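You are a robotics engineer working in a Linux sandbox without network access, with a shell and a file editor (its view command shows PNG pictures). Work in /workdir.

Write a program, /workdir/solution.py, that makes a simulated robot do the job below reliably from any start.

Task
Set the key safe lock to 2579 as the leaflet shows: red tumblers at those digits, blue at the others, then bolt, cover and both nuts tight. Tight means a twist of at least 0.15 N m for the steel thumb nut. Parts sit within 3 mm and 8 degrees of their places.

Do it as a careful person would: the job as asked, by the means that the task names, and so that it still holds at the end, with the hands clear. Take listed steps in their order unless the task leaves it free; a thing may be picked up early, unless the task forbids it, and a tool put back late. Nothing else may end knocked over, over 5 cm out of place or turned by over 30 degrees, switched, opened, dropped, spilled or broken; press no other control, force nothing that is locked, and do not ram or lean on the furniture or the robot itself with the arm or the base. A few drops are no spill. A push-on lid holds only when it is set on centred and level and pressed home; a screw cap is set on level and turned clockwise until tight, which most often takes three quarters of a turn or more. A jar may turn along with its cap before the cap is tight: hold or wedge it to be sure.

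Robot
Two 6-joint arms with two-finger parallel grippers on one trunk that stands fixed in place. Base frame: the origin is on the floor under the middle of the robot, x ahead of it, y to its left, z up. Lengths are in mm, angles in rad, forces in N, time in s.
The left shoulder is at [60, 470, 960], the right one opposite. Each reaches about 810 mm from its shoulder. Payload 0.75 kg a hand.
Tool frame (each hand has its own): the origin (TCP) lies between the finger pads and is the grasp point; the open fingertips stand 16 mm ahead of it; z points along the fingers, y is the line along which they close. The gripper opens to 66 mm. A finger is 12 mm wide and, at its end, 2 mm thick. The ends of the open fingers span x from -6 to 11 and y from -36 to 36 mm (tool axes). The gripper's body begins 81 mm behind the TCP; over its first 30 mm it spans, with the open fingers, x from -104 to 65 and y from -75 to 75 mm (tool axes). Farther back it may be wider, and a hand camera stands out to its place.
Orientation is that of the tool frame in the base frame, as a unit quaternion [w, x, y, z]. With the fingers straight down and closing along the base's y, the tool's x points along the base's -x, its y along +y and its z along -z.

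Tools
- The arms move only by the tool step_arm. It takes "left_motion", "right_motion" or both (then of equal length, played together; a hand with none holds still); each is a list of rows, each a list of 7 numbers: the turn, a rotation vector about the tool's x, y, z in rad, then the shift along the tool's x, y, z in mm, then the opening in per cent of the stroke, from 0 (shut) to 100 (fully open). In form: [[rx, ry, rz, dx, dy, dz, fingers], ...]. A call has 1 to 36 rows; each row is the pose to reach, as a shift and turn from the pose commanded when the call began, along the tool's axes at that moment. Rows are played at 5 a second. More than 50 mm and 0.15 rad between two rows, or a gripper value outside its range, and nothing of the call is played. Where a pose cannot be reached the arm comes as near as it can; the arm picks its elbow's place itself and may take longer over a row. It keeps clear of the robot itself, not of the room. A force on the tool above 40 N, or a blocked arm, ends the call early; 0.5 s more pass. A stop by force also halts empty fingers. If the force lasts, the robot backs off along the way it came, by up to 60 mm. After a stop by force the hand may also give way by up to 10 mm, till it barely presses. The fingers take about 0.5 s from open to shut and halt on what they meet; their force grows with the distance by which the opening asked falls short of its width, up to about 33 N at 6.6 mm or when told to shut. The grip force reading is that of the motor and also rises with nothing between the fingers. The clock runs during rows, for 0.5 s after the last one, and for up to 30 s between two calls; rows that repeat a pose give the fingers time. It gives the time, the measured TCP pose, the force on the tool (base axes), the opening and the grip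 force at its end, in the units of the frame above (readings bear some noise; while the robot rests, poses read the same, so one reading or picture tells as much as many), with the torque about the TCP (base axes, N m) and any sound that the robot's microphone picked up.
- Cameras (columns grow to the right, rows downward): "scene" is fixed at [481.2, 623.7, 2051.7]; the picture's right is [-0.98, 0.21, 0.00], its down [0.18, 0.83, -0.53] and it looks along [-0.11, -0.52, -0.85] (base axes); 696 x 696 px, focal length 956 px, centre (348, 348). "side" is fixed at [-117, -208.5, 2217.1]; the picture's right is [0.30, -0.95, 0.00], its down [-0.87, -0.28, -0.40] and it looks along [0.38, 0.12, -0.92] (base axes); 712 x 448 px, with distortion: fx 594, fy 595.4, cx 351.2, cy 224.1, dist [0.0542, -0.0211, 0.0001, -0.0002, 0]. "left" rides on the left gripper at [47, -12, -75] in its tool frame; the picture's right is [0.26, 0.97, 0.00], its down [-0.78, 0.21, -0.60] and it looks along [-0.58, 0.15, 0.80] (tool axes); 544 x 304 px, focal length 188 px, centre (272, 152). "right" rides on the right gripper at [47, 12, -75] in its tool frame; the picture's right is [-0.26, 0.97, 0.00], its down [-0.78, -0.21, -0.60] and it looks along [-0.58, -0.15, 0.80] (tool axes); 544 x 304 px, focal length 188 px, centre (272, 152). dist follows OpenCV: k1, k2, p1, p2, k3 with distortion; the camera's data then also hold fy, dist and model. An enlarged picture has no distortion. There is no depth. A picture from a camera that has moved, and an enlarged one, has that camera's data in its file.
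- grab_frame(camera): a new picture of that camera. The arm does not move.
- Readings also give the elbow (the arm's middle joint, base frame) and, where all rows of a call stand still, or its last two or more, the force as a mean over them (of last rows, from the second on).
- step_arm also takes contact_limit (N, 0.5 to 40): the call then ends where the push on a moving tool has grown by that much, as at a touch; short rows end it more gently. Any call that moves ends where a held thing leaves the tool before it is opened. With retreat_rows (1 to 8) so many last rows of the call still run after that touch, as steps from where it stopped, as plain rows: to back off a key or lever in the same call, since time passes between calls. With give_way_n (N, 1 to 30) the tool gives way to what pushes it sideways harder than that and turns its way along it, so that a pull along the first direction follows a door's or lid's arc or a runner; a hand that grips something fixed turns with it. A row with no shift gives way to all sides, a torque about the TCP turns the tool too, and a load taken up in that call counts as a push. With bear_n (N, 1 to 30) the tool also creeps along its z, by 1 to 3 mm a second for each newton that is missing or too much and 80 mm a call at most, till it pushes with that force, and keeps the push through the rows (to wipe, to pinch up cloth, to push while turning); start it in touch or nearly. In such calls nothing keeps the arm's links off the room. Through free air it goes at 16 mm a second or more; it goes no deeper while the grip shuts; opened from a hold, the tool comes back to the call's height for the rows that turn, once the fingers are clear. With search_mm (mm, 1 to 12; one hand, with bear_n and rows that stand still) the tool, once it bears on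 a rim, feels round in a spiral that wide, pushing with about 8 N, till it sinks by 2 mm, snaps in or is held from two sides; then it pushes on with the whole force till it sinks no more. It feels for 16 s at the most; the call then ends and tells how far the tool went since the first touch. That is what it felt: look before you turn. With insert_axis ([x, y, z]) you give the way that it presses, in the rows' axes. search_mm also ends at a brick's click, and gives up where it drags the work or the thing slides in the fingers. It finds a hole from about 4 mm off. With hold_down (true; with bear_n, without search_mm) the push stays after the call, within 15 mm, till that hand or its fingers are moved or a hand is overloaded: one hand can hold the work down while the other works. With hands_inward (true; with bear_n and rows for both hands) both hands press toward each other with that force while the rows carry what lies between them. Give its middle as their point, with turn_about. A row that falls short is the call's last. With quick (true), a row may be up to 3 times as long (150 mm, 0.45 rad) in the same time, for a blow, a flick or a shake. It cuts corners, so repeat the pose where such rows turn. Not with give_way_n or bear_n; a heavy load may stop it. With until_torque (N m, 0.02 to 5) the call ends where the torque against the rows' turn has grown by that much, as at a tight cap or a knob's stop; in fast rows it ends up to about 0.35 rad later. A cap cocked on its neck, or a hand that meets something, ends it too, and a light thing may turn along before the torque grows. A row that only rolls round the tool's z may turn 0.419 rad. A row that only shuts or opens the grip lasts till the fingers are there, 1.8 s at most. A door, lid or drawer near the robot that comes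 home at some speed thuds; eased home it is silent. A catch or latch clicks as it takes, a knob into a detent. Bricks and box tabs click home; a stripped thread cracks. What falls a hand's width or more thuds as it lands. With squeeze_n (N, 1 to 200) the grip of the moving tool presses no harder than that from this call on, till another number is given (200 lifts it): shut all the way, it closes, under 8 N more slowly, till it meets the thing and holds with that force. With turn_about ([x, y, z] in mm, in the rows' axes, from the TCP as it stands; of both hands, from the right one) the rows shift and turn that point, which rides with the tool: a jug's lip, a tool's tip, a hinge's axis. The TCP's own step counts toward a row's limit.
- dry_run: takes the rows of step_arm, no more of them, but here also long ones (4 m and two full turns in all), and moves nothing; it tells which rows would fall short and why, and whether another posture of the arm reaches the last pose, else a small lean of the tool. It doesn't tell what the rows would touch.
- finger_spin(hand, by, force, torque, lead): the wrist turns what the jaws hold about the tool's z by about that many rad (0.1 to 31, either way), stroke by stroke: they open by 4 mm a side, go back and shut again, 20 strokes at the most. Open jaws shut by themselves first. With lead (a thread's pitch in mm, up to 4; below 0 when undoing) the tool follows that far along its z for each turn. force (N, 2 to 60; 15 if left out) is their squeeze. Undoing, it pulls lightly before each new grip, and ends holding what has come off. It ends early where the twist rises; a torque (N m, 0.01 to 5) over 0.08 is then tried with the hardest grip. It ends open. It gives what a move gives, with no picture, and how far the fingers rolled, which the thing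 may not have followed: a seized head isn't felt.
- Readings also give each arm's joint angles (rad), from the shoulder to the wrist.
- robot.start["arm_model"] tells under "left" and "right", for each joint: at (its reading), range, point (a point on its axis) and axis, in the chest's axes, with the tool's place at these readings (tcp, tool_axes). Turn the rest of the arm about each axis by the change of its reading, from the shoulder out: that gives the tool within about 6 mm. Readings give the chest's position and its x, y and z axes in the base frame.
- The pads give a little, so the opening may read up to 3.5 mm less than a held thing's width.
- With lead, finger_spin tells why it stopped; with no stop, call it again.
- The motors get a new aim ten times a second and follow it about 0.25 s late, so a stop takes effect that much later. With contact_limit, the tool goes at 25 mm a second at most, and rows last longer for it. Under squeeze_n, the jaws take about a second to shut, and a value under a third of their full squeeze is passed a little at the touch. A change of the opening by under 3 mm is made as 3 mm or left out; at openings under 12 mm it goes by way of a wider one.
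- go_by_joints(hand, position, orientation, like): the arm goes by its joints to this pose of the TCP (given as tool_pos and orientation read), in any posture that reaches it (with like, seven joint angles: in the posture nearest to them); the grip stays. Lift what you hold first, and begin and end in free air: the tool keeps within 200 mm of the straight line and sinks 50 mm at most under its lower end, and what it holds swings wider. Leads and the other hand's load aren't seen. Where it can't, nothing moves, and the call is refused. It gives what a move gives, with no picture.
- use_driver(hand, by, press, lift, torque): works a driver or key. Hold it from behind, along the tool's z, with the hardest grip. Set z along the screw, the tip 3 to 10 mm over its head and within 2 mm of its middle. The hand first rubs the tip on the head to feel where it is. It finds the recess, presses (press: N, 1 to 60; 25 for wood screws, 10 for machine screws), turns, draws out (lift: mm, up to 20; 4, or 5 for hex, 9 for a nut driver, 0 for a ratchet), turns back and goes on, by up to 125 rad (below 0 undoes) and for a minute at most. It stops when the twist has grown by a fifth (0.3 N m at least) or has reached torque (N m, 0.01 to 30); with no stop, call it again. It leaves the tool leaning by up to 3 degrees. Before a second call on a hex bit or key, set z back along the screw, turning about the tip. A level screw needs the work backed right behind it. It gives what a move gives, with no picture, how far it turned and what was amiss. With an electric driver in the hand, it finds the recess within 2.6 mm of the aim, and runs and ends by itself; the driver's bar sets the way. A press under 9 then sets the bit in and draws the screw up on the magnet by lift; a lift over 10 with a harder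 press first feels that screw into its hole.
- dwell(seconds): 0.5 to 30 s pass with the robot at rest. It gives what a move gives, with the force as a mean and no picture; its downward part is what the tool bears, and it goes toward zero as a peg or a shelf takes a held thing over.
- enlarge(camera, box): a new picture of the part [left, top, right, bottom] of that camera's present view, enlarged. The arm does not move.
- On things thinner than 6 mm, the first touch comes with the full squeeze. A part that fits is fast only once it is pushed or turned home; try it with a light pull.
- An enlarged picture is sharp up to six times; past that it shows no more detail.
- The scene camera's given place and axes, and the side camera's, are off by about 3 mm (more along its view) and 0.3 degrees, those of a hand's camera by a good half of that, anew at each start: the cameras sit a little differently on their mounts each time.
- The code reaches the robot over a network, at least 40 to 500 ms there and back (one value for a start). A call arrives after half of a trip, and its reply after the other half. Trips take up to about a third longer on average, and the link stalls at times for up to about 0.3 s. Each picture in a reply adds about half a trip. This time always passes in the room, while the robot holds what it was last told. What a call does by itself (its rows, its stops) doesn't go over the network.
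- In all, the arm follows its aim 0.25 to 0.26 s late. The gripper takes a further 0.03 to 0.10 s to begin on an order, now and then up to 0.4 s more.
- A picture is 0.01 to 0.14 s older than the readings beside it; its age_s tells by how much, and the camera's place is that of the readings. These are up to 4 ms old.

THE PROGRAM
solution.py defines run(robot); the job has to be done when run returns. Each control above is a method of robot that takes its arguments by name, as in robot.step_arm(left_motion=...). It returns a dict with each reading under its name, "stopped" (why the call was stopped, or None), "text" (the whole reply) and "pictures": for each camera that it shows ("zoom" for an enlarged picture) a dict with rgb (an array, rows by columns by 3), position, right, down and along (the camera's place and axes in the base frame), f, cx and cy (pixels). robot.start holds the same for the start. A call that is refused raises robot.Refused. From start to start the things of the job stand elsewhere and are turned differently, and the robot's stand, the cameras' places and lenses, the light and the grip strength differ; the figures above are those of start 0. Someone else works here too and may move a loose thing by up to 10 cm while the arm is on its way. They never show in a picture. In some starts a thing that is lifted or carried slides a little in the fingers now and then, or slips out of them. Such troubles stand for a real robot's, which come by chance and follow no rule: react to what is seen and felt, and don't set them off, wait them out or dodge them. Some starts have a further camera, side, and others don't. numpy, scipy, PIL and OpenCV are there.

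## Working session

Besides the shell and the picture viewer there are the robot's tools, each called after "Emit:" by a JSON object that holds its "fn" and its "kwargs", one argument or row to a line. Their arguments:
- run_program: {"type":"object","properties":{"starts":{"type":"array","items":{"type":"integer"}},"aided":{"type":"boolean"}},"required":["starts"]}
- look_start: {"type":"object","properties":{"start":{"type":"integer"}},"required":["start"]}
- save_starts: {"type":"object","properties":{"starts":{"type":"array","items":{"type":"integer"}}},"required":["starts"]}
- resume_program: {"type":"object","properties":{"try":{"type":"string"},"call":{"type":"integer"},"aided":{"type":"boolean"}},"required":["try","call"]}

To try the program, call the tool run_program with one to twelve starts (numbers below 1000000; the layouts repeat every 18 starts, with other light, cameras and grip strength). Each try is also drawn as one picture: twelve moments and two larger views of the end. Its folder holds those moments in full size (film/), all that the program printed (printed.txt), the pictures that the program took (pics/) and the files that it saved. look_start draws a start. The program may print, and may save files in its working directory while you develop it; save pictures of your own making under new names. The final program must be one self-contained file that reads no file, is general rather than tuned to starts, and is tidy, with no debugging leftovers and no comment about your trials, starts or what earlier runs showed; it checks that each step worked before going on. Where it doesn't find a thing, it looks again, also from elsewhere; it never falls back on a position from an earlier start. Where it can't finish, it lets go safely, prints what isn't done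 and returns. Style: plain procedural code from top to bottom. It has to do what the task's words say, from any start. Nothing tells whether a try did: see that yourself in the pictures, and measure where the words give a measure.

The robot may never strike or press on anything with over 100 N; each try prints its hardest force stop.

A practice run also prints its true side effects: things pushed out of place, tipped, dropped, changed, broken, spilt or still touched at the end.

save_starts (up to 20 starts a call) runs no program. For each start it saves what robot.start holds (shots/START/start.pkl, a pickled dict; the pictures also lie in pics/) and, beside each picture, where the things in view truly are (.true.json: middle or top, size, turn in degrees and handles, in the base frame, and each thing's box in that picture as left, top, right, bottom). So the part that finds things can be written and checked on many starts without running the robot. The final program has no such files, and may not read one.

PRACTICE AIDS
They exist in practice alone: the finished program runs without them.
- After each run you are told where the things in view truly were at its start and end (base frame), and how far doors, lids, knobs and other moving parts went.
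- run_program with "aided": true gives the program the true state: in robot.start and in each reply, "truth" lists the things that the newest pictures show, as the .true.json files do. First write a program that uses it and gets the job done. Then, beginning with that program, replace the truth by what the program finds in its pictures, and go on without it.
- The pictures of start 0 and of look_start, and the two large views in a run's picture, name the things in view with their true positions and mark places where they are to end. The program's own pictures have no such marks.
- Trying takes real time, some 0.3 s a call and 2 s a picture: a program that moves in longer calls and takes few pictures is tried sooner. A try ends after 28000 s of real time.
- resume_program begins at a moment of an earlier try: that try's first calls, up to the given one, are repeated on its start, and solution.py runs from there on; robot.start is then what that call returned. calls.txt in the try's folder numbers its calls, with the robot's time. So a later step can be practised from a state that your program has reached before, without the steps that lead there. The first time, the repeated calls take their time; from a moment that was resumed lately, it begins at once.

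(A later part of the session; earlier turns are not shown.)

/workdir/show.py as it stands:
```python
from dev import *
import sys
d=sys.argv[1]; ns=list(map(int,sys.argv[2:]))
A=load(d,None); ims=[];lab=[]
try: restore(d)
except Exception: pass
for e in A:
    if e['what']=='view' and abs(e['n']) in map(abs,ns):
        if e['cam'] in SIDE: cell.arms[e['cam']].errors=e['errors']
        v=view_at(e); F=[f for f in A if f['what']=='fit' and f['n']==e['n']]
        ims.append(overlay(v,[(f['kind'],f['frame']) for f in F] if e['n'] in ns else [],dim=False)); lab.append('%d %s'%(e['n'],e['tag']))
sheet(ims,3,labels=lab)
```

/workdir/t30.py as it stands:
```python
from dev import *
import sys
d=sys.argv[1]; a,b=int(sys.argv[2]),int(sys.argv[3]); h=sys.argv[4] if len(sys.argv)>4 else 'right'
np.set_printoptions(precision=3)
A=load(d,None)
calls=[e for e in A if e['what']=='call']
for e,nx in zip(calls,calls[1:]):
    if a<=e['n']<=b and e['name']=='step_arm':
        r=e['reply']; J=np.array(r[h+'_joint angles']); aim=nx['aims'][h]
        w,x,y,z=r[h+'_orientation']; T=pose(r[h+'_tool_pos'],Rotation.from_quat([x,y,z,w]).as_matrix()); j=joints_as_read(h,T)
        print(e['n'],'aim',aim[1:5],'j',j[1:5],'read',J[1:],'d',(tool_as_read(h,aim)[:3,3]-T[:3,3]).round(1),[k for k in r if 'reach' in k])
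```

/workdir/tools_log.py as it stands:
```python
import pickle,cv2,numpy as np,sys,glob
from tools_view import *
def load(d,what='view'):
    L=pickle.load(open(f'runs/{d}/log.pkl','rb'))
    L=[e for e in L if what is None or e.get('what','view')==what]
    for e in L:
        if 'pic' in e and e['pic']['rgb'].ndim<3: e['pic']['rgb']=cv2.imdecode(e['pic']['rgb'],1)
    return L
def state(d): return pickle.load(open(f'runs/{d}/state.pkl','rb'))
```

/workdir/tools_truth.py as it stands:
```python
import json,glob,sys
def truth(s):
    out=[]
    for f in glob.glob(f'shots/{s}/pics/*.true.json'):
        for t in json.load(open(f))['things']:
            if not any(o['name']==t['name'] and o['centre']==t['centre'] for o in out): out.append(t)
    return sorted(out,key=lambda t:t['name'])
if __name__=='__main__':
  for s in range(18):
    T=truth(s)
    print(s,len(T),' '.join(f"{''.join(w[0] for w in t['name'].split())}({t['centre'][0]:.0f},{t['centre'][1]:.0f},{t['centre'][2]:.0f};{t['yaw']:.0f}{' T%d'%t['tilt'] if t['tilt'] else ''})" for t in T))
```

```bash
cd /workdir; grep -E "CHECK|stroke|twists|truth|!!|home" runs/021_start31/trace.txt | cut -c1-150 | sed -e "s/step_arm stopped in//; s/; the commanded pose.*//" | awk '{printf "%s%s", ($0 ~ /truth/ ? " " : "\n"), ($0 ~ /truth/ ? substr($0, index($0,"truth")+6) : $0)}' | cut -c1-200 | head -120; grep -c regrip runs/021_start31/trace.txt
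```

```text
[774 0s] CHECKPOINT left nut
[812 1456s] stroke 0.01 0.01 True 0.13 0.11 963.72 [(' nut', 473.0, -21.0, 965.0, 101.0), ('door', 473.0, -96.0, 934.0, -90.0)]
[820 1464s] stroke 0.11 0.12 True 0.14 0.3 964.74 [(' nut', 472.0, -21.0, 965.0, 64.0), ('door', 472.0, -96.0, 934.0, -90.0)]
[828 1470s] stroke 0.1 0.22 True 0.11 0.7 964.71 [(' nut', 471.0, -21.0, 965.0, 29.0), ('door', 472.0, -96.0, 934.0, -89.0)]
[836 1477s] stroke 0.1 0.32 True 0.1 0.3 966.43 [(' nut', 472.0, -21.0, 965.0, -7.0), ('door', 472.0, -96.0, 934.0, -90.0)]
[847 1486s] stroke 0.1 0.42 True 0.08 -0.5 964.11 [(' nut', 471.0, -21.0, 965.0, -43.0), ('door', 472.0, -95.0, 934.0, -89.0)]
[864 1505s] stroke 0.1 0.52 True 0.13 0.6 969.92 [(' nut', 471.0, -20.0, 964.0, -79.0), ('door', 472.0, -95.0, 934.0, -89.0)]
[879 1517s] stroke 0.1 0.62 True 0.09 0.4 968.72 [(' nut', 471.0, -20.0, 964.0, -115.0), ('door', 472.0, -95.0, 934.0, -89.0)]
[887 1524s] stroke 0.1 0.72 True 0.1 -0.0 968.43 [(' nut', 471.0, -20.0, 964.0, -151.0), ('door', 472.0, -95.0, 934.0, -89.0)]
[895 1531s] stroke 0.1 0.82 True 0.08 1.0 970.92 [(' nut', 470.0, -20.0, 964.0, 173.0), ('door', 472.0, -95.0, 934.0, -89.0)]
[917 1548s] stroke 0.1 0.93 True 0.13 0.7 967.62 [(' nut', 471.0, -20.0, 964.0, 136.0), ('door', 472.0, -95.0, 934.0, -89.0)]
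[925 1555s] stroke 0.11 1.04 True 0.07 0.1 967.02 [(' nut', 471.0, -20.0, 964.0, 100.0), ('door', 472.0, -95.0, 934.0, -89.0)]
[940 1567s] stroke 0.11 1.15 True 0.1 -1.0 967.63 [(' nut', 471.0, -20.0, 964.0, 64.0), ('door', 472.0, -95.0, 934.0, -89.0)]
[948 1574s] stroke 0.11 1.26 True 0.09 0.4 968.2 [(' nut', 470.0, -20.0, 964.0, 28.0), ('door', 472.0, -95.0, 934.0, -89.0)]
[956 1581s] stroke 0.11 1.37 True 0.08 1.0 966.08 [(' nut', 469.0, -20.0, 964.0, -8.0), ('door', 471.0, -95.0, 934.0, -89.0)]
[964 1588s] stroke 0.11 1.47 True 0.12 -2.2 962.57 [(' nut', 469.0, -20.0, 964.0, -44.0), ('door', 471.0, -95.0, 934.0, -89.0)]
[972 1595s] stroke 0.11 1.58 True 0.14 0.6 964.89 [(' nut', 470.0, -20.0, 963.0, -80.0), ('door', 471.0, -94.0, 934.0, -89.0)]
[996 1626s] stroke 0.11 1.69 True 0.1 0.1 963.46 [(' nut', 467.0, -19.0, 963.0, -117.0), ('door', 470.0, -94.0, 934.0, -88.0)]
[1012 1646s] stroke 0.09 1.79 True 0.08 0.9 964.97 [(' nut', 465.0, -19.0, 963.0, -150.0), ('door', 469.0, -94.0, 934.0, -87.0)]
[1036 1664s] stroke 0.09 1.88 True 0.08 0.6 968.42 [(' nut', 466.0, -19.0, 963.0, 175.0), ('door', 469.0, -94.0, 934.0, -88.0)]
[1064 1687s] stroke 0.09 1.97 True 0.09 0.1 962.99 [(' nut', 466.0, -19.0, 963.0, 139.0), ('door', 469.0, -94.0, 934.0, -88.0)]
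[1072 1694s] stroke 0.1 2.08 True 0.09 0.6 966.5 [(' nut', 466.0, -19.0, 963.0, 103.0), ('door', 469.0, -94.0, 934.0, -88.0)]
[1080 1701s] stroke 0.09 2.17 True 0.09 0.2 967.29 [(' nut', 466.0, -19.0, 963.0, 67.0), ('door', 469.0, -93.0, 934.0, -88.0)]
[1088 1708s] stroke 0.09 2.26 True 0.09 1.0 963.56 [(' nut', 464.0, -18.0, 963.0, 31.0), ('door', 468.0, -93.0, 934.0, -87.0)]
[1096 1714s] stroke 0.09 2.36 True 0.11 0.4 962.06 [(' nut', 464.0, -18.0, 963.0, -5.0), ('door', 468.0, -93.0, 934.0, -87.0)]
[1117 1737s] stroke 0.1 2.46 True 0.09 1.0 965.51 [(' nut', 464.0, -18.0, 963.0, -42.0), ('door', 468.0, -93.0, 934.0, -87.0)]
[1139 1754s] stroke 0.09 2.55 True 0.09 -0.1 963.04 [(' nut', 463.0, -17.0, 962.0, -78.0), ('door', 467.0, -92.0, 934.0, -87.0)]
[1147 1761s] stroke 0.09 2.64 True 0.13 0.4 963.44 [(' nut', 464.0, -17.0, 962.0, -113.0), ('door', 468.0, -92.0, 934.0, -87.0)]
[1163 1779s] stroke 0.09 2.74 True 0.08 -0.0 963.41 [(' nut', 460.0, -17.0, 962.0, -150.0), ('door', 466.0, -92.0, 934.0, -86.0)]
[1171 1786s] stroke 0.09 2.83 True 0.14 0.4 966.43 [(' nut', 461.0, -17.0, 962.0, 175.0), ('door', 466.0, -92.0, 934.0, -86.0)]
[1179 1792s] stroke 0.09 2.92 True 0.07 -0.0 965.95 [(' nut', 461.0, -17.0, 962.0, 139.0), ('door', 466.0, -92.0, 934.0, -86.0)]
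[1187 1799s] stroke 0.09 3.02 True 0.08 0.9 964.01 [(' nut', 461.0, -17.0, 962.0, 102.0), ('door', 466.0, -92.0, 934.0, -86.0)]
[1195 1806s] stroke 0.09 3.11 True 0.08 0.5 963.41 [(' nut', 461.0, -17.0, 962.0, 66.0), ('door', 466.0, -91.0, 934.0, -86.0)]
[1203 1813s] stroke 0.09 3.2 True 0.09 0.8 964.62 [(' nut', 461.0, -17.0, 962.0, 30.0), ('door', 466.0, -91.0, 934.0, -86.0)]
[1211 1820s] stroke 0.09 3.3 True 0.05 0.9 961.98 [(' nut', 459.0, -16.0, 962.0, -6.0), ('door', 465.0, -91.0, 934.0, -85.0)]
[1231 1840s] stroke 0.1 3.4 True 0.09 0.3 966.46 [(' nut', 459.0, -16.0, 962.0, -43.0), ('door', 465.0, -91.0, 934.0, -85.0)]
[1243 1850s] stroke 0.09 3.49 True 0.05 0.3 965.15 [(' nut', 458.0, -16.0, 961.0, -78.0), ('door', 465.0, -91.0, 934.0, -85.0)]
[1251 1856s] stroke 0.09 3.59 True 0.08 -0.1 966.26 [(' nut', 459.0, -16.0, 961.0, -114.0), ('door', 465.0, -91.0, 934.0, -85.0)]
[1275 1875s] stroke 0.09 3.68 True 0.08 1.1 966.15 [(' nut', 458.0, -16.0, 961.0, -150.0), ('door', 465.0, -91.0, 934.0, -85.0)]
[1293 1890s] stroke 0.09 3.77 True 0.09 0.1 965.47 [(' nut', 459.0, -16.0, 961.0, 174.0), ('door', 465.0, -91.0, 934.0, -85.0)]
[1301 1897s] stroke 0.09 3.87 True 0.09 1.2 964.16 [(' nut', 459.0, -16.0, 961.0, 138.0), ('door', 465.0, -91.0, 934.0, -85.0)]
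[1309 1903s] stroke 0.1 3.97 True 0.11 0.5 963.24 [(' nut', 458.0, -16.0, 961.0, 101.0), ('door', 465.0, -90.0, 934.0, -85.0)]
[1317 1910s] stroke 0.1 4.07 True 0.05 0.8 962.63 [(' nut', 457.0, -16.0, 961.0, 65.0), ('door', 464.0, -90.0, 934.0, -85.0)]
[1325 1917s] stroke 0.1 4.17 True 0.1 0.2 962.67 [(' nut', 458.0, -15.0, 961.0, 29.0), ('door', 465.0, -90.0, 934.0, -85.0)]
[1337 1926s] stroke 0.1 4.28 True 0.12 -0.2 962.44 [(' nut', 458.0, -15.0, 961.0, -7.0), ('door', 464.0, -90.0, 934.0, -85.0)]
[1350 1937s] stroke 0.1 4.38 True 0.1 -0.4 963.66 [(' nut', 458.0, -15.0, 961.0, -43.0), ('door', 465.0, -90.0, 934.0, -85.0)]
[1358 1944s] stroke 0.1 4.48 True 0.1 0.4 963.85 [(' nut', 458.0, -15.0, 960.0, -79.0), ('door', 465.0, -90.0, 934.0, -85.0)]
[1366 1950s] stroke 0.1 4.58 True 0.09 0.3 963.16 [(' nut', 458.0, -15.0, 960.0, -115.0), ('door', 465.0, -90.0, 934.0, -85.0)]
[1377 1959s] stroke 0.1 4.68 True 0.1 0.5 964.76 [(' nut', 458.0, -15.0, 960.0, -151.0), ('door', 465.0, -90.0, 934.0, -85.0)]
[1389 1969s] stroke 0.09 4.77 True 0.07 0.5 961.7 [(' nut', 456.0, -15.0, 960.0, 174.0), ('door', 464.0, -89.0, 934.0, -84.0)]
[1406 1987s] stroke 0.1 4.88 True 0.14 0.4 962.57 [(' nut', 456.0, -15.0, 960.0, 137.0), ('door', 463.0, -89.0, 934.0, -84.0)]
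[1414 1994s] stroke 0.1 4.98 True 0.09 0.8 962.38 [(' nut', 456.0, -14.0, 960.0, 101.0), ('door', 463.0, -89.0, 934.0, -84.0)]
[1427 2005s] stroke 0.1 5.08 True 0.06 0.6 962.5 [(' nut', 455.0, -14.0, 960.0, 64.0), ('door', 463.0, -89.0, 934.0, -84.0)]
[1460 2036s] stroke 0.09 5.17 True 0.13 0.7 964.84 [(' nut', 455.0, -14.0, 960.0, 31.0), ('door', 463.0, -89.0, 934.0, -84.0)]
[1471 2046s] stroke 0.09 5.26 True 0.11 1.0 965.06 [(' nut', 454.0, -14.0, 960.0, -3.0), ('door', 463.0, -89.0, 934.0, -84.0)]
[1479 2054s] stroke 0.09 5.34 True 0.07 1.2 963.61 [(' nut', 454.0, -14.0, 960.0, -40.0), ('door', 462.0, -88.0, 934.0, -84.0)]
[1487 2062s] stroke 0.09 5.43 True 0.09 0.4 963.95 [(' nut', 454.0, -14.0, 959.0, -75.0), ('door', 462.0, -88.0, 934.0, -84.0)]
[1500 2073s] stroke 0.09 5.52 True 0.08 0.6 963.81 [(' nut', 454.0, -14.0, 959.0, -111.0), ('door', 462.0, -88.0, 934.0, -84.0)]
[1513 2085s] !!  row 7 (right hand): the held thing left the tool
[1513 2085s] stroke 0.06 5.57 False 0.03 0.0 969.36 [(' nut', 459.0, -12.0, 959.0, -138.0), ('door', 465.0, -87.0, 934.0, -85.0)]
[1522 2092s] twists [ 0.02  0.    0.02  0.05 -0.03  0.03  0.04] [(' nut', 459.0, -12.0, 959.0, -138.0), ('door', 465.0, -87.0, 934.0, -85.0)]
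[1551 2126s] stroke 0.09 5.66 True 0.1 1.1 961.49 [(' nut', 456.0, -12.0, 959.0, -171.0), (' nut', 456.0, -12.0, 959.0, -170.0), ('door', 463.0, -87.0, 934.0, -84.0)]
[1559 2134s] stroke 0.09 5.74 True 0.11 0.8 963.56 [(' nut', 456.0, -12.0, 959.0, 168.0), ('door', 464.0, -86.0, 934.0, -84.0)]
[1567 2142s] stroke 0.09 5.83 True 0.09 0.2 965.44 [(' nut', 456.0, -12.0, 959.0, 138.0), ('door', 463.0, -86.0, 934.0, -84.0)]
[1588 2167s] stroke 0.08 5.91 True 0.24 0.7 963.26 [(' nut', 454.0, -11.0, 959.0, 104.0), ('door', 462.0, -86.0, 934.0, -84.0)]
[1597 2174s] twists [0.25 0.32 0.23 0.29 0.27 0.37 0.32] [(' nut', 454.0, -11.0, 959.0, 97.0), ('door', 463.0, -86.0, 934.0, -84.0)]
[1605 2181s] !!  row 3 (right hand): the torque grew by the amount asked
[1605 2181s] stroke 0.01 5.93 False -0.08 0.0 964.06 [(' nut', 455.0, -11.0, 959.0, 94.0), ('door', 463.0, -86.0, 934.0, -84.0)]
[1614 2188s] twists [0.22 0.33 0.37 0.38 0.3  0.33 0.29] [(' nut', 455.0, -11.0, 959.0, 92.0), ('door', 463.0, -86.0, 934.0, -84.0)]
[1639 2232s] home left nut 0.96 347.49 [ 0.    0.08  1.25  4.8  -3.03 -0.  ] [0.97]
[1639 2232s] CHECKPOINT right nut
[1678 2292s] stroke 0.0 0.0 True -0.0 0.2 961.85 [(' nut', 455.0, -11.0, 959.0, 92.0), (' nut', 469.0, -138.0, 965.0, -40.0), ('door', 463.0, -86.0, 934.0, -84.0)]
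[1688 2309s] stroke 0.88 0.88 True 0.03 1.4 964.98 [(' nut', 455.0, -11.0, 959.0, 92.0), (' nut', 468.0, -138.0, 969.0, 0.0), ('door', 463.0, -86.0, 934.0, -84.0)]
[1715 2353s] stroke 0.88 1.77 True 0.03 -1.2 964.57 [(' nut', 455.0, -11.0, 959.0, 92.0), (' nut', 469.0, -139.0, 965.0, 43.0), ('door', 463.0, -86.0, 934.0, -84.0)]
[1736 2380s] stroke 0.88 2.65 True 0.08 -0.3 963.57 [(' nut', 455.0, -12.0, 959.0, 91.0), (' nut', 467.0, -139.0, 964.0, 94.0), ('door', 462.0, -87.0, 934.0, -84.0)]
[1757 2416s] stroke 0.88 3.53 True 0.07 -0.5 963.27 [(' nut', 455.0, -12.0, 959.0, 91.0), (' nut', 466.0, -140.0, 963.0, 133.0), ('door', 462.0, -87.0, 934.0, -85.0)]
[1776 2447s] stroke 0.88 4.41 True 0.03 -0.4 960.9 [(' nut', 455.0, -12.0, 959.0, 91.0), (' nut', 467.0, -140.0, 962.0, 171.0), ('door', 462.0, -87.0, 934.0, -85.0)]
[1786 2466s] stroke 0.88 5.29 True 0.08 -0.4 961.4 [(' nut', 455.0, -12.0, 959.0, 91.0), (' nut', 467.0, -140.0, 961.0, -151.0), ('door', 462.0, -87.0, 934.0, -85.0)]
[1802 2500s] stroke 0.88 6.17 True 0.04 -0.8 960.98 [(' nut', 455.0, -12.0, 959.0, 91.0), (' nut', 467.0, -140.0, 960.0, -110.0), ('door', 462.0, -87.0, 934.0, -85.0)]
[1832 2545s] stroke 0.88 7.06 True 0.02 -0.6 960.38 [(' nut', 455.0, -12.0, 959.0, 91.0), (' nut', 467.0, -140.0, 959.0, -68.0), ('door', 462.0, -87.0, 934.0, -85.0)]
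[1864 2585s] !!  row 16 (right hand): the torque grew by the amount asked
[1864 2585s] stroke 0.49 7.55 False -0.14 0.0 959.3 [(' nut', 455.0, -13.0, 959.0, 91.0), (' nut', 466.0, -140.0, 959.0, 129.0), ('door', 461.0, -87.0, 934.0, -85.0)]
[1873 2593s] twists [0.25 0.32 0.29 0.33 0.35 0.39 0.36] [(' nut', 455.0, -13.0, 959.0, 91.0), (' nut', 466.0, -140.0, 959.0, 124.0), ('door', 461.0, -87.0, 934.0, -85.0)]
[1881 2601s] !!  row 3 (right hand): the torque grew by the amount asked
[1881 2601s] stroke 0.01 7.55 False -0.16 0.0 958.9 [(' nut', 455.0, -13.0, 959.0, 91.0), (' nut', 466.0, -140.0, 959.0, 124.0), ('door', 461.0, -87.0, 934.0, -85.0)]
[1890 2608s] twists [0.24 0.35 0.38 0.46 0.46 0.42 0.38] [(' nut', 455.0, -13.0, 959.0, 91.0), (' nut', 466.0, -140.0, 959.0, 121.0), ('door', 461.0, -87.0, 934.0, -85.0)]
[1900 2616s] home right nut 0.83 93.5 [ 0.06 -0.14  1.39  4.15  3.21  0.  ] [0.91]
132
```

```bash
cd /workdir; awk -F'[[ ]' '$2>=889 && $2<=1056' runs/022_start40/trace.txt | cut -c1-160 | grep -v settle
```

```text
[889 1881s] lower 2.0 9.8 [426.95  37.04] [6.9, -6.9, 14.7]
[889 1881s] entered 4.98
[892 1893s] stroke 0.9 0.9 True 0.02 -3.9 960.14
[894 1893s]     truth [(' nut', 423.0, 29.0, 964.0, -64.0), ('door', 423.0, -46.0, 934.0, -90.0)]
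[897 1902s] friction -0.02
[898 1902s] nut 0.87 102.55 [ 0.01 -0.72  0.89] 966.0
[898 1902s] regrip [-0.11  0.13] -1.9 0.08
[902 1915s] stroke 0.88 1.78 True 0.09 -0.5 961.68
[904 1915s]     truth [(' nut', 423.0, 29.0, 963.0, -32.0), ('door', 423.0, -46.0, 934.0, -90.0)]
[907 1923s] friction -0.04
[908 1923s] nut 0.84 98.31 [0.39 0.05 0.04] 965.16
[908 1923s] regrip [-0.52  0.37] -1.76 0.08
[912 1937s] stroke 0.88 2.66 True 0.04 -0.5 961.35
[914 1937s]     truth [(' nut', 423.0, 29.0, 962.0, 4.0), ('door', 423.0, -46.0, 934.0, -90.0)]
[917 1945s] friction -0.02
[918 1945s] nut 0.87 102.46 [-0.23  0.19  0.14] 964.42
[918 1945s] regrip [0.13 0.1 ] -1.22 0.08
[922 1958s] stroke 0.88 3.54 True 0.06 -0.7 960.85
[924 1958s]     truth [(' nut', 423.0, 29.0, 961.0, 40.0), ('door', 423.0, -46.0, 934.0, -90.0)]
[927 1966s] friction -0.05
[928 1966s] nut 0.84 99.98 [ 0.2  -0.3   0.86] 964.4
[928 1966s] regrip [-0.03  0.47] -4.42 0.07
[932 1980s] stroke 0.88 4.43 True 0.05 -0.6 957.07
[934 1980s]     truth [(' nut', 423.0, 29.0, 960.0, 76.0), ('door', 423.0, -46.0, 934.0, -90.0)]
[937 1988s] friction -0.08
[938 1988s] nut 0.81 95.35 [-0.61  0.08 -0.83] 962.68
[938 1988s] regrip [0.36 0.2 ] -3.62 0.07
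[942 2003s] stroke 0.88 5.31 True 0.04 -0.7 956.58
[944 2003s]     truth [(' nut', 423.0, 29.0, 960.0, 112.0), ('door', 423.0, -46.0, 934.0, -90.0)]
[947 2012s] friction 0.01
[948 2012s] nut 0.83 98.31 [ 0.39 -0.02 -0.12] 961.68
[948 2012s] regrip [-0.63 -0.19] -3.22 0.07
[954 2040s] !! step_arm stopped in row 6 (left hand): the held thing left the tool; the commanded pose is now the measured one []
[954 2040s] stroke 0.76 6.07 False -0.04 0.0 957.46
[956 2040s]     truth [(' nut', 415.0, 29.0, 959.0, -98.0), ('door', 419.0, -46.0, 934.0, -87.0)]
[963 2049s] twists [0.   0.01 0.02 0.01 0.01 0.03 0.02]
[965 2049s]     truth [(' nut', 415.0, 29.0, 959.0, -98.0), ('door', 419.0, -46.0, 934.0, -87.0)]
[968 2057s] friction -0.01
[969 2057s] nut 0.33 32.26 [-2.14 -4.12 -0.12] 960.8
[971 2061s] CHECKPOINT left nut
[975 2072s] nut 0.66 78.96 [-2.75 -0.58 -0.19] 960.73
[976 2072s] nut 0.66 78.95 [-0.56  2.75 -0.27] 960.46
[976 2072s] regrip [ 4.01 -1.66] 24.23 0.13
[978 2079s] lower 16.0 -3.1 [423.22  38.93] [7.3, -8.9, 2.3]
[979 2080s] lower 13.5 2.3 [423.32  38.42] [8.8, -9.2, 6.1]
[980 2082s] lower 11.4 8.3 [422.63  38.88] [-6.9, 8.2, 0.2]
[981 2083s] lower 3.3 7.1 [423.66  38.84] [-9.2, 10.3, -1.7]
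[982 2084s] lower 2.0 7.8 [423.95  38.65] [-4.1, 5.3, 2.4]
[983 2085s] lower 1.8 9.1 [424.27  38.34] [3.1, -2.5, 6.2]
[984 2086s] lower -1.2 7.6 [422.88  37.98] [-10.5, 13.1, -3.4]
[986 2087s] nut 0.77 92.74 [-1.12 -0.89 -0.44] 960.03
[986 2087s] regrip [0.55 0.62] 4.35 0.14
[986 2087s] lower 3.4 -4.9 [423.31  38.13] None
[987 2089s] lower 4.0 -2.6 [423.11  37.73] [-0.9, 1.1, -1.9]
[988 2090s] lower 2.8 -1.7 [423.93  37.22] [11.9, -13.0, 6.3]
[989 2091s] lower 2.8 -0.1 [423.93  37.22] [-7.6, 8.9, -3.3]
[990 2092s] lower 1.1 0.5 [423.4   37.84] [9.9, -11.0, 6.4]
[991 2093s] lower 1.0 1.9 [423.4   37.84] [-4.4, 6.0, -1.6]
[992 2094s] lower 1.0 3.4 [423.4   37.74] [0.7, -1.1, 2.4]
[993 2095s] lower 0.9 4.9 [423.18  37.95] [-14.9, 18.0, -5.7]
[994 2096s] lower 1.5 7.0 [422.99  38.27] [-5.4, 7.0, 0.6]
[995 2097s] lower 1.3 8.3 [423.09  38.07] [1.3, -0.4, 5.2]
[996 2098s] lower 1.1 9.5 [423.72  37.33] [3.1, -4.6, 5.6]
[997 2099s] lower -0.8 9.1 [423.72  37.04] [3.2, -4.6, 5.9]
[999 2100s] nut 0.64 77.51 [-4.18  3.02 -1.29] 958.73
[999 2100s] regrip [ 4.8  -2.54] 1.99 0.14
[1002 2109s] lower 21.0 -0.1 [418.65  40.81] [-11.2, 13.9, -8.5]
[1003 2110s] lower 19.5 6.4 [418.73  40.62] [-14.0, 16.3, -6.7]
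[1004 2111s] lower 11.1 4.5 [418.69  40.5 ] [-15.9, 19.6, -7.1]
[1005 2113s] lower 7.7 9.4 [419.39  39.99] [3.3, -3.4, 5.8]
[1006 2114s] lower 0.0 6.4 [418.87  40.26] [-10.0, 12.4, -1.6]
[1008 2115s] nut 0.66 79.08 [-2.54 -1.93 -0.65] 958.08
[1008 2115s] regrip [2.61 1.46] 0.93 0.14
[1011 2124s] lower 20.9 1.3 [415.46  39.13] [1.7, -3.2, 4.5]
[1012 2126s] lower 18.3 6.7 [415.55  38.57] [2.3, -3.4, 5.8]
[1013 2127s] lower 9.6 6.1 [415.81  38.41] [1.7, -1.0, 5.9]
[1014 2129s] lower 0.8 1.9 [415.77  38.59] [-2.8, 2.7, 2.6]
[1015 2130s] lower -0.1 3.3 [415.99  38.18] [-4.7, 6.4, 0.2]
[1017 2131s] nut 0.72 86.1 [-0.49 -0.79  0.54] 958.62
[1017 2131s] regrip [0.65 0.37] 2.77 0.15
[1017 2131s] lower 1.8 -13.9 [416.2   38.17] None
[1018 2133s] lower 1.4 -13.0 [416.3   37.98] [0.6, 0.2, -2.8]
[1019 2134s] lower 1.5 -11.3 [416.2   37.97] [8.7, -10.7, 2.9]
[1020 2135s] lower 0.8 -8.3 [416.11  37.75] [12.3, -13.3, 6.2]
[1022 2136s] nut 0.65 77.89 [-0.59  0.51 -1.04] 957.58
[1022 2136s] regrip [0.69 0.5 ] 2.13 0.14
[1022 2136s] lower 1.1 -15.2 [415.66  38.81] None
[1023 2137s] lower 0.1 -12.8 [416.61  38.18] [15.2, -18.1, 4.8]
[1025 2138s] nut 0.64 77.41 [ 0.34 -0.73 -0.24] 957.34
[1025 2138s] regrip [1.2 0.6] 0.95 0.15
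[1028 2145s] CHECKPOINT left nut
[1032 2155s] nut 0.33 36.79 [-1.   -8.34  0.4 ] 957.74
[1055 2213s] door search 0.57 0.96 [ 26.9  -22.95   0.  ]
[1055 2213s] CHECKPOINT left nut
[1055 2213s] plan nut right 22 16.52 False [ -60.51 -123.23  -16.91] [-109.12  128.34  -20.5 ]
```

```bash
cd /workdir; python t30.py 021_start31 848 900 right | cut -c1-150; python t30.py 021_start31 1675 1692 right| cut -c1-150; awk -F'[[ ]' '$2>=848 && $2<=900' runs/021_start31/trace.txt | cut -c1-130 | grep -v "truth\|friction"
```

```text
850 aim [0.817 0.55  0.109 1.505] j [0.837 0.543 0.115 1.512] read [0.84  0.    0.539 0.115 1.511 2.77 ] d [ 1.  -1.1  9.6] []
851 aim [0.817 0.55  0.109 1.505] j [0.836 0.544 0.116 1.511] read [0.84  0.    0.539 0.117 1.511 2.773] d [ 1.  -1.1  9.4] []
852 aim [0.817 0.55  0.109 1.505] j [0.835 0.554 0.114 1.502] read [0.84  0.    0.548 0.115 1.504 2.133] d [ 0.3 -0.9 12.3] []
854 aim [0.743 0.55  0.109 1.505] j [0.784 0.535 0.115 1.516] read [0.789 0.    0.529 0.117 1.518 2.128] d [-1.7 -1.5 20.1] []
855 aim [0.802 0.543 0.109 1.513] j [0.811 0.515 0.115 1.533] read [0.81  0.    0.518 0.117 1.529 2.135] d [-0.5  0.5 -3.8] []
856 aim [0.816 0.543 0.109 1.513] j [0.811 0.539 0.114 1.516] read [0.813 0.    0.534 0.115 1.517 2.135] d [-0.6  0.7 -4.5] []
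857 aim [0.828 0.543 0.109 1.513] j [0.823 0.537 0.115 1.517] read [0.824 0.    0.536 0.117 1.515 2.135] d [-0.3  0.4 -5.1] []
858 aim [0.833 0.543 0.109 1.513] j [0.833 0.53  0.112 1.524] read [0.834 0.    0.531 0.113 1.522 2.135] d [-0.6  1.  -4.3] []
859 aim [0.836 0.543 0.109 1.513] j [0.833 0.529 0.112 1.524] read [0.834 0.    0.529 0.113 1.522 2.135] d [-0.6  1.  -5.8] []
860 aim [0.838 0.543 0.109 1.513] j [0.839 0.527 0.112 1.521] read [0.836 0.    0.536 0.113 1.513 2.135] d [-1.2  0.2 -4.8] []
861 aim [0.814 0.543 0.109 1.513] j [0.833 0.533 0.113 1.523] read [0.834 0.    0.532 0.113 1.524 2.135] d [-0.5  0.3  8.4] []
863 aim [0.814 0.543 0.109 1.513] j [0.835 0.53  0.114 1.523] read [0.834 0.    0.532 0.113 1.52  2.136] d [-0.8 -0.1  8.1] []
864 aim [0.828 0.543 0.109 1.513] j [0.837 0.522 0.113 1.527] read [0.836 0.    0.527 0.113 1.522 2.779] d [-1.2  0.6 -0.6] []
867 aim [0.811 0.543 0.109 1.513] j [0.835 0.528 0.114 1.524] read [0.836 0.    0.529 0.113 1.522 2.782] d [-1.5  0.4  9.6] []
868 aim [0.811 0.543 0.109 1.513] j [0.832 0.532 0.118 1.521] read [0.834 0.    0.529 0.117 1.52  2.782] d [-1.   0.1  9.4] []
869 aim [0.811 0.543 0.109 1.513] j [0.831 0.532 0.113 1.519] read [0.834 0.    0.527 0.113 1.52  2.149] d [-1.6  0.1  9. ] []
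871 aim [0.813 0.543 0.109 1.513] j [0.833 0.529 0.111 1.521] read [0.834 0.    0.527 0.112 1.522 2.145] d [-1.5  0.   7.2] []
872 aim [0.816 0.543 0.109 1.513] j [0.833 0.525 0.113 1.526] read [0.834 0.    0.525 0.113 1.524 2.142] d [-1.   0.5  4.9] []
873 aim [0.819 0.543 0.109 1.513] j [0.829 0.54  0.111 1.514] read [0.834 0.    0.531 0.113 1.518 2.138] d [-1.   0.1  4.6] []
874 aim [0.822 0.543 0.109 1.513] j [0.831 0.538 0.111 1.514] read [0.834 0.    0.532 0.113 1.515 2.138] d [-1.2 -0.1  3.7] []
875 aim [0.824 0.543 0.109 1.513] j [0.832 0.552 0.113 1.503] read [0.834 0.    0.548 0.113 1.504 2.138] d [-1.2 -0.2  6.9] []
876 aim [0.82  0.543 0.109 1.513] j [0.834 0.537 0.113 1.52 ] read [0.834 0.    0.538 0.113 1.518 2.14 ] d [-0.5  0.6  6.6] []
878 aim [0.82  0.543 0.109 1.513] j [0.833 0.536 0.113 1.522] read [0.836 0.    0.532 0.113 1.524 2.14 ] d [-0.1  0.6  5.8] []
879 aim [0.829 0.543 0.109 1.513] j [0.832 0.536 0.111 1.521] read [0.834 0.    0.534 0.112 1.52  2.777] d [-0.4  1.  -0.4] []
882 aim [0.813 0.543 0.109 1.513] j [0.831 0.538 0.113 1.519] read [0.834 0.    0.534 0.112 1.52  2.784] d [-0.8  0.7  9.6] []
883 aim [0.813 0.543 0.109 1.513] j [0.835 0.526 0.117 1.528] read [0.834 0.    0.529 0.115 1.524 2.784] d [-0.2  0.2  8.3] []
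884 aim [0.813 0.543 0.109 1.513] j [0.832 0.542 0.115 1.515] read [0.834 0.    0.538 0.115 1.517 2.142] d [-0.5 -0.1 11.3] []
886 aim [0.813 0.543 0.109 1.513] j [0.83  0.542 0.115 1.517] read [0.834 0.    0.534 0.115 1.52  2.142] d [-0.1  0.3 10. ] []
887 aim [0.829 0.543 0.109 1.513] j [0.832 0.537 0.111 1.518] read [0.834 0.    0.536 0.112 1.517 2.773] d [-0.6  0.6  0. ] []
890 aim [0.813 0.543 0.109 1.513] j [0.83  0.542 0.112 1.514] read [0.834 0.    0.534 0.112 1.518 2.782] d [-0.9  0.3  9.7] []
891 aim [0.813 0.543 0.109 1.513] j [0.832 0.536 0.116 1.519] read [0.834 0.    0.534 0.115 1.518 2.786] d [-0.4 -0.2  9.4] []
892 aim [0.813 0.543 0.109 1.513] j [0.835 0.538 0.116 1.519] read [0.834 0.    0.541 0.115 1.513 2.145] d [-0.5  0.  11.4] []
894 aim [0.813 0.543 0.109 1.513] j [0.83  0.537 0.115 1.518] read [0.827 0.    0.545 0.115 1.511 2.142] d [-0.4 -0.2  8.2] []
895 aim [0.827 0.543 0.109 1.513] j [0.837 0.52  0.112 1.53 ] read [0.836 0.    0.522 0.113 1.525 2.78 ] d [-0.6  0.4 -1. ] []
898 aim [0.809 0.543 0.109 1.513] j [0.837 0.519 0.111 1.53 ] read [0.84  0.    0.518 0.113 1.529 2.786] d [-1.2  0.   9.7] []
899 aim [0.809 0.543 0.109 1.513] j [0.835 0.541 0.112 1.514] read [0.84  0.    0.534 0.113 1.517 2.786] d [-0.8 -0.4 14.9] []
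900 aim [0.809 0.543 0.109 1.513] j [0.836 0.531 0.114 1.52 ] read [0.838 0.    0.527 0.113 1.52  2.149] d [-1.3 -0.3 12.3] []
1675 aim [0.668 0.88  0.016 1.629] j [0.644 0.876 0.015 1.63 ] read [0.646 0.    0.876 0.016 1.63  0.145] d [ -0.7   0.9 -13.9] []
1676 aim [0.671 0.88  0.016 1.629] j [0.644 0.876 0.015 1.63 ] read [0.646 0.    0.874 0.016 1.63  0.145] d [ -0.8   0.9 -15.3] []
1677 aim [0.674 0.88  0.016 1.629] j [0.645 0.875 0.015 1.631] read [0.646 0.    0.876 0.016 1.628 0.145] d [ -0.9   0.8 -16.8] []
1678 aim [0.642 0.88  0.016 1.629] j [0.643 0.876 0.015 1.631] read [0.646 0.    0.876 0.016 1.63  0.145] d [-1.   0.8 -0.2] []
1681 aim [0.626 0.88  0.016 1.629] j [0.642 0.878 0.017 1.629] read [0.646 0.    0.874 0.017 1.63  0.145] d [-1.2  0.5  8.3] []
1682 aim [0.626 0.88  0.016 1.629] j [0.644 0.876 0.018 1.629] read [0.644 0.    0.878 0.017 1.627 0.145] d [-1.5 -0.1  8.7] []
1683 aim [0.626 0.88  0.016 1.629] j [0.641 0.882 0.019 1.624] read [ 0.644  0.     0.88   0.019  1.625 -2.798] d [-1.1 -0.1  8.7] []
1685 aim [0.626 0.88  0.016 1.629] j [0.64  0.877 0.017 1.632] read [ 0.639  0.     0.88   0.017  1.628 -2.806] d [-0.8  0.4  6.5] []
1686 aim [0.632 0.88  0.016 1.629] j [0.637 0.879 0.017 1.627] read [ 0.639  0.     0.88   0.017  1.625 -0.171] d [-0.8 -0.1  2.9] []
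1687 aim [0.637 0.88  0.016 1.629] j [0.638 0.874 0.016 1.633] read [0.639 0.    0.876 0.016 1.628 2.475] d [-0.7  0.5 -1.1] []
1688 aim [0.638 0.88  0.016 1.629] j [0.637 0.876 0.014 1.63 ] read [0.639 0.    0.876 0.014 1.628 2.742] d [-0.9  0.5 -1.4] []
1691 aim [0.619 0.88  0.016 1.629] j [0.637 0.877 0.014 1.63 ] read [0.639 0.    0.876 0.016 1.628 2.744] d [-1.1  0.1  8.4] []
1692 aim [0.619 0.88  0.016 1.629] j [0.637 0.875 0.018 1.631] read [0.637 0.    0.876 0.017 1.628 2.744] d [-0.9 -0.3  8. ] []
[853 1489s] nut 0.8 88.22 [-1.    0.07  0.16] 968.61
[853 1489s] regrip [1.13 0.02] -6.27 0.25
[855 1495s] settle 0 False [ 0.23  0.15 -0.3   2.09  2.43] 0.6 [  2.74  -6.15  23.46  -4.79 -17.07   0.94]
[855 1495s] lower 19.6 -1.4 [477.25 -13.42] [-5.1, -4.2, 0.0]
[856 1496s] lower 12.3 4.5 [477.69 -13.29] [-15.4, -17.2, -6.9]
[857 1498s] lower 5.5 5.1 [477.47 -12.9 ] [-10.7, -11.4, -1.9]
[858 1499s] lower 1.4 4.1 [477.82 -13.51] [-19.6, -19.3, -8.3]
[859 1500s] lower 1.4 5.2 [477.82 -13.41] [-8.4, -8.2, 0.6]
[860 1500s] lower -1.1 3.5 [478.51 -12.61] [5.6, 4.9, 6.9]
[862 1501s] nut 0.79 84.71 [ 0.06  0.89 -0.68] 967.93
[862 1501s] regrip [-0.29 -1.04] 1.89 0.25
[864 1505s] stroke 0.1 0.52 True 0.13 0.6 969.92
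[870 1509s] nut 0.8 85.91 [ 0.24 -0.38 -0.04] 967.79
[870 1509s] regrip [ 0.56 -0.38] 3.64 0.26
[870 1509s] lower 2.6 -9.0 [478.34 -12.96] None
[871 1510s] lower 2.8 -8.1 [478.36 -12.88] [12.2, 13.3, 5.6]
[872 1511s] lower 3.4 -6.9 [477.92 -13.28] [-8.4, -7.6, -3.4]
[873 1512s] lower 1.7 -4.6 [477.95 -12.78] [12.4, 14.2, 6.5]
[874 1512s] lower 1.1 -3.7 [478.24 -12.58] [12.0, 12.4, 6.4]
[875 1513s] lower -3.5 -6.9 [478.18 -12.41] [2.6, 2.3, -0.7]
[877 1514s] nut 0.79 84.72 [-0.06 -0.11 -0.11] 967.68
[877 1514s] regrip [-0.39 -0.69] 0.65 0.25
[879 1517s] stroke 0.1 0.62 True 0.09 0.4 968.72
[885 1521s] nut 0.85 91.82 [-0.28  0.19 -0.65] 966.93
[885 1521s] regrip [-0.21 -0.34] 1.0 0.25
[887 1524s] stroke 0.1 0.72 True 0.1 -0.0 968.43
[893 1528s] nut 0.77 83.43 [-0.08  0.07 -1.09] 965.74
[893 1528s] regrip [-0.15 -0.51] 1.79 0.25
[895 1531s] stroke 0.1 0.82 True 0.08 1.0 970.92
```

```bash
cd /workdir; cat > t46.py <<'E'
from dev import *
import sys
d=sys.argv[1]; a,b=int(sys.argv[2]),int(sys.argv[3]); h=sys.argv[4]
A=load(d,None)
for e in A:
    if e['what']=='call' and a<=e['n']<=b and e['name']=='step_arm':
        r=e['reply']; rows=np.array(e['args'][h+'_motion'])
        print(e['n'],'%.1f'%r['time'],len(rows),rows[-1],{k:v for k,v in e['args'].items() if 'motion' not in k},r[h+'_tool_pos'],r[h+'_joint angles'][-1],'F',r[h+'_wrist_force'],'T',r[h+'_wrist_torque'],r[h+'_opening'],r[h+'_grasp_force'],(r['stopped'] or '')[:40])
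E
python t46.py 022_start40 936 958 left; python t46.py 021_start31 1505 1514 right;  python t46.py 021_start31 1580 1600 right
```

```text
936 1983.1 2 [-0.    0.    0.    0.    0.    0.   53.03] {} [423.3, 32.7, 973.1] -2.786 F [0.0, 0.4, -1.3] T [0.05, 0.15, -0.03] 35.1 0.0 
937 1988.1 20 [-0.    0.    0.73  0.    0.    0.   53.03] {} [423.5, 32.1, 973.1] 2.763 F [3.3, -4.2, 0.2] T [0.04, 0.01, -0.08] 35.1 0.1 
939 1990.0 2 [-0.  0.  0.  0. -0.  0.  0.] {} [423.4, 32.0, 973.1] 2.766 F [16.5, -20.4, 9.7] T [0.32, 0.44, -0.06] 21.2 25.1 
940 1996.9 20 [-0.01  0.    2.64 -0.2  -0.11  4.23  0.  ] {'until_torque': 0.15} [422.6, 33.7, 972.7] 0.131 F [12.8, -15.4, 12.4] T [0.36, 0.36, 0.03] 21.2 25.5 
941 2001.7 20 [0.01 0.   2.64 0.13 0.19 4.23 0.  ] {'until_torque': 0.15} [423.7, 32.5, 972.3] -2.51 F [2.3, -2.6, 3.8] T [0.45, 0.21, 0.0] 21.2 24.8 
942 2003.0 2 [ 0.   -0.    0.26 -0.   -0.02  0.42  0.  ] {'until_torque': 0.15} [423.6, 32.2, 972.4] -2.777 F [-15.9, 19.0, -1.5] T [-0.22, -0.08, 0.04] 21.2 24.7 
945 2004.7 1 [-0.01  0.01  0.    0.07  0.39 -8.4   0.  ] {} [423.7, 32.2, 972.2] -2.784 F [13.2, -15.2, 11.0] T [0.36, 0.28, -0.05] 21.2 25.0 
946 2006.5 2 [-0.    0.    0.    0.    0.    0.   53.03] {} [423.6, 32.5, 975.7] -2.784 F [8.3, -9.1, 5.7] T [0.22, 0.28, -0.01] 35.1 0.0 
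947 2011.5 20 [-0.    0.    0.73  0.    0.    0.   53.03] {} [422.9, 31.7, 972.5] 2.759 F [-3.3, 3.6, -2.1] T [-0.12, -0.19, 0.02] 35.1 0.1 
949 2013.5 2 [ 0. -0.  0.  0. -0.  0.  0.] {} [423.2, 32.0, 972.7] 2.766 F [-0.9, 0.3, -0.1] T [-0.1, 0.0, 0.02] 21.2 25.3 
950 2021.5 20 [-0.   -0.    1.13 -0.08 -0.05  1.8   0.  ] {'until_torque': 0.15} [421.7, 32.0, 972.6] 1.641 F [-4.0, 3.5, 0.2] T [0.07, 0.06, 0.06] 21.5 25.4 
951 2026.3 20 [-0.    0.    1.13 -0.08  0.06  1.8   0.  ] {'until_torque': 0.15} [421.8, 33.2, 972.2] 0.508 F [-8.7, 9.9, 0.9] T [-0.09, -0.3, 0.09] 21.2 25.2 
952 2031.2 20 [0.   0.   1.13 0.02 0.09 1.8  0.  ] {'until_torque': 0.15} [423.1, 33.7, 972.2] -0.616 F [-1.4, 2.1, 2.4] T [0.21, 0.33, 0.17] 20.9 24.8 
953 2037.6 20 [0.   0.   1.13 0.09 0.02 1.8  0.  ] {'until_torque': 0.15} [430.5, 37.3, 971.7] -1.756 F [-9.6, 14.9, 0.6] T [-0.03, -0.29, 0.13] 18.0 24.2 
954 2039.5 18 [ 0.   -0.    1.02  0.05 -0.07  1.62  0.  ] {'until_torque': 0.15} [431.1, 38.0, 973.4] -2.007 F [-13.4, 15.6, -7.3] T [-0.35, -0.22, -0.03] 0.0 18.5 stopped in row 6 (left hand): the held t
957 2041.5 2 [ 0.   -0.    0.02 -0.    0.    0.    0.  ] {} [431.4, 37.8, 975.0] -2.018 F [-9.3, 10.7, -4.6] T [-0.29, -0.26, 0.01] 0.0 18.4 
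958 2042.8 2 [ 0.   -0.    0.02  0.   -0.    0.    0.  ] {} [431.4, 37.7, 975.1] -2.042 F [-10.7, 12.2, -5.9] T [-0.27, -0.25, 0.02] 0.0 18.9 
1505 2076.7 2 [ 0.   -0.   -0.55 -0.   -0.    0.   53.03] {} [451.4, -14.8, 981.4] 2.217 F [-11.6, -12.1, -7.3] T [0.25, -0.18, -0.03] 34.8 0.0 
1507 2077.7 1 [ 0.   -0.    0.   -0.34 -0.2   1.45 53.03] {} [451.6, -14.9, 982.1] 2.208 F [5.2, 4.7, 2.4] T [-0.24, 0.25, 0.02] 34.8 0.1 
1508 2078.5 1 [ 0.   -0.    0.   -0.34 -0.2   1.45 53.03] {} [452.0, -14.5, 982.2] 2.208 F [8.4, 8.9, 4.1] T [-0.22, 0.26, -0.02] 34.8 0.0 
1509 2079.4 1 [ 0.   -0.    0.   -0.34 -0.2   1.45 53.03] {} [452.1, -13.8, 980.4] 2.208 F [11.3, 12.6, 5.2] T [-0.18, 0.25, 0.02] 34.8 0.1 
1510 2080.2 1 [-0.01  0.   -0.    0.99  0.57 -4.28 53.03] {} [450.9, -15.1, 979.4] 2.208 F [-10.3, -12.1, -6.6] T [0.25, -0.2, -0.08] 34.8 0.1 
1512 2081.7 2 [ 0. -0.  0.  0.  0. -0.  0.] {} [450.9, -14.4, 983.8] 2.208 F [-12.9, -13.8, -3.7] T [0.29, -0.2, -0.06] 20.7 33.2 
1513 2084.9 10 [ 0.01 -0.01  0.55 -1.42 -0.85  6.    0.  ] {'until_torque': 0.15} [449.5, -12.4, 986.0] 2.555 F [2.9, 3.1, 2.0] T [-0.17, 0.01, 0.01] 0.0 25.9 stopped in row 7 (right hand): the held 
1580 2157.8 1 [ -0.02   0.02  -0.     4.26   2.29 -17.2   53.03] {} [452.5, -13.5, 981.2] 2.239 F [7.2, 9.2, 0.4] T [0.01, -0.01, -0.04] 34.8 0.0 
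1582 2158.9 1 [ 0.   -0.    0.   -0.37 -0.21  1.44 53.03] {} [452.5, -13.5, 981.4] 2.239 F [8.9, 10.5, 2.8] T [-0.19, 0.21, 0.04] 34.8 0.1 
1583 2159.8 1 [ 0.   -0.    0.   -0.37 -0.21  1.44 53.03] {} [452.9, -13.0, 981.2] 2.239 F [15.1, 16.5, 6.0] T [-0.28, 0.26, 0.05] 34.8 0.0 
1584 2160.6 1 [ 0.   -0.    0.   -0.37 -0.21  1.44 53.03] {} [452.8, -13.4, 977.7] 2.239 F [16.4, 17.5, 5.3] T [-0.22, 0.29, 0.03] 34.8 0.1 
1585 2161.4 1 [-0.    0.   -0.    0.47  0.27 -1.84 53.03] {} [452.9, -13.7, 978.5] 2.239 F [-7.4, -8.1, -6.3] T [0.25, -0.24, -0.04] 34.8 0.1 
1587 2163.0 2 [-0. -0.  0. -0.  0.  0.  0.] {} [452.7, -13.8, 979.1] 2.239 F [-8.2, -9.1, -4.4] T [0.3, 0.01, 0.02] 21.7 33.1 
1588 2166.8 10 [ 0.01 -0.01  0.55 -2.07 -1.19  7.89  0.  ] {'until_torque': 0.15} [451.5, -13.6, 979.8] 2.77 F [-8.7, -11.3, -0.5] T [0.18, -0.3, 0.19] 21.1 32.9 
1591 2168.1 2 [-0.   -0.    0.02 -0.   -0.    0.    0.  ] {} [451.6, -13.4, 979.8] 2.8 F [-2.1, -1.7, 0.5] T [0.05, -0.27, 0.19] 21.1 33.0 
1592 2169.2 2 [0.   0.   0.02 0.   0.   0.   0.  ] {} [451.7, -13.3, 979.8] 2.822 F [13.7, 15.4, 10.8] T [-0.46, 0.15, 0.32] 21.1 32.7 
1593 2170.2 2 [-0.    0.    0.02  0.    0.    0.    0.  ] {} [451.5, -13.4, 980.0] 2.845 F [-0.9, -0.9, 0.3] T [-0.28, 0.23, 0.27] 21.1 33.3 
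1594 2171.2 2 [-0.   -0.    0.02  0.    0.    0.    0.  ] {} [451.6, -13.4, 979.9] 2.868 F [-11.4, -11.8, 0.2] T [0.14, -0.24, 0.25] 21.1 32.7 
1595 2172.2 2 [-0.   -0.    0.02  0.    0.    0.    0.  ] {} [451.6, -13.3, 980.0] 2.894 F [-4.5, -6.6, 0.0] T [-0.04, 0.01, 0.28] 21.1 33.1 
1596 2173.2 2 [-0.    0.    0.03  0.    0.    0.    0.  ] {} [451.8, -13.2, 980.0] 2.913 F [4.1, 3.9, 3.3] T [-0.41, -0.01, 0.33] 21.1 33.6 
1597 2174.3 2 [-0.   -0.    0.02  0.    0.    0.    0.  ] {} [451.7, -13.2, 980.2] 2.943 F [-9.2, -9.4, 0.5] T [-0.13, 0.02, 0.33] 21.1 33.3 
1600 2175.5 1 [ -0.     0.02  -0.     2.89  -0.65 -10.31   0.  ] {} [451.8, -13.2, 980.2] 2.944 F [18.5, 19.0, 6.1] T [-0.48, -0.01, 0.18] 21.1 32.8 
```

```bash
cd /workdir; python show.py 022_start40 938 948 969 975 976 986 999 1008 1025
```

```text
(no output)
```

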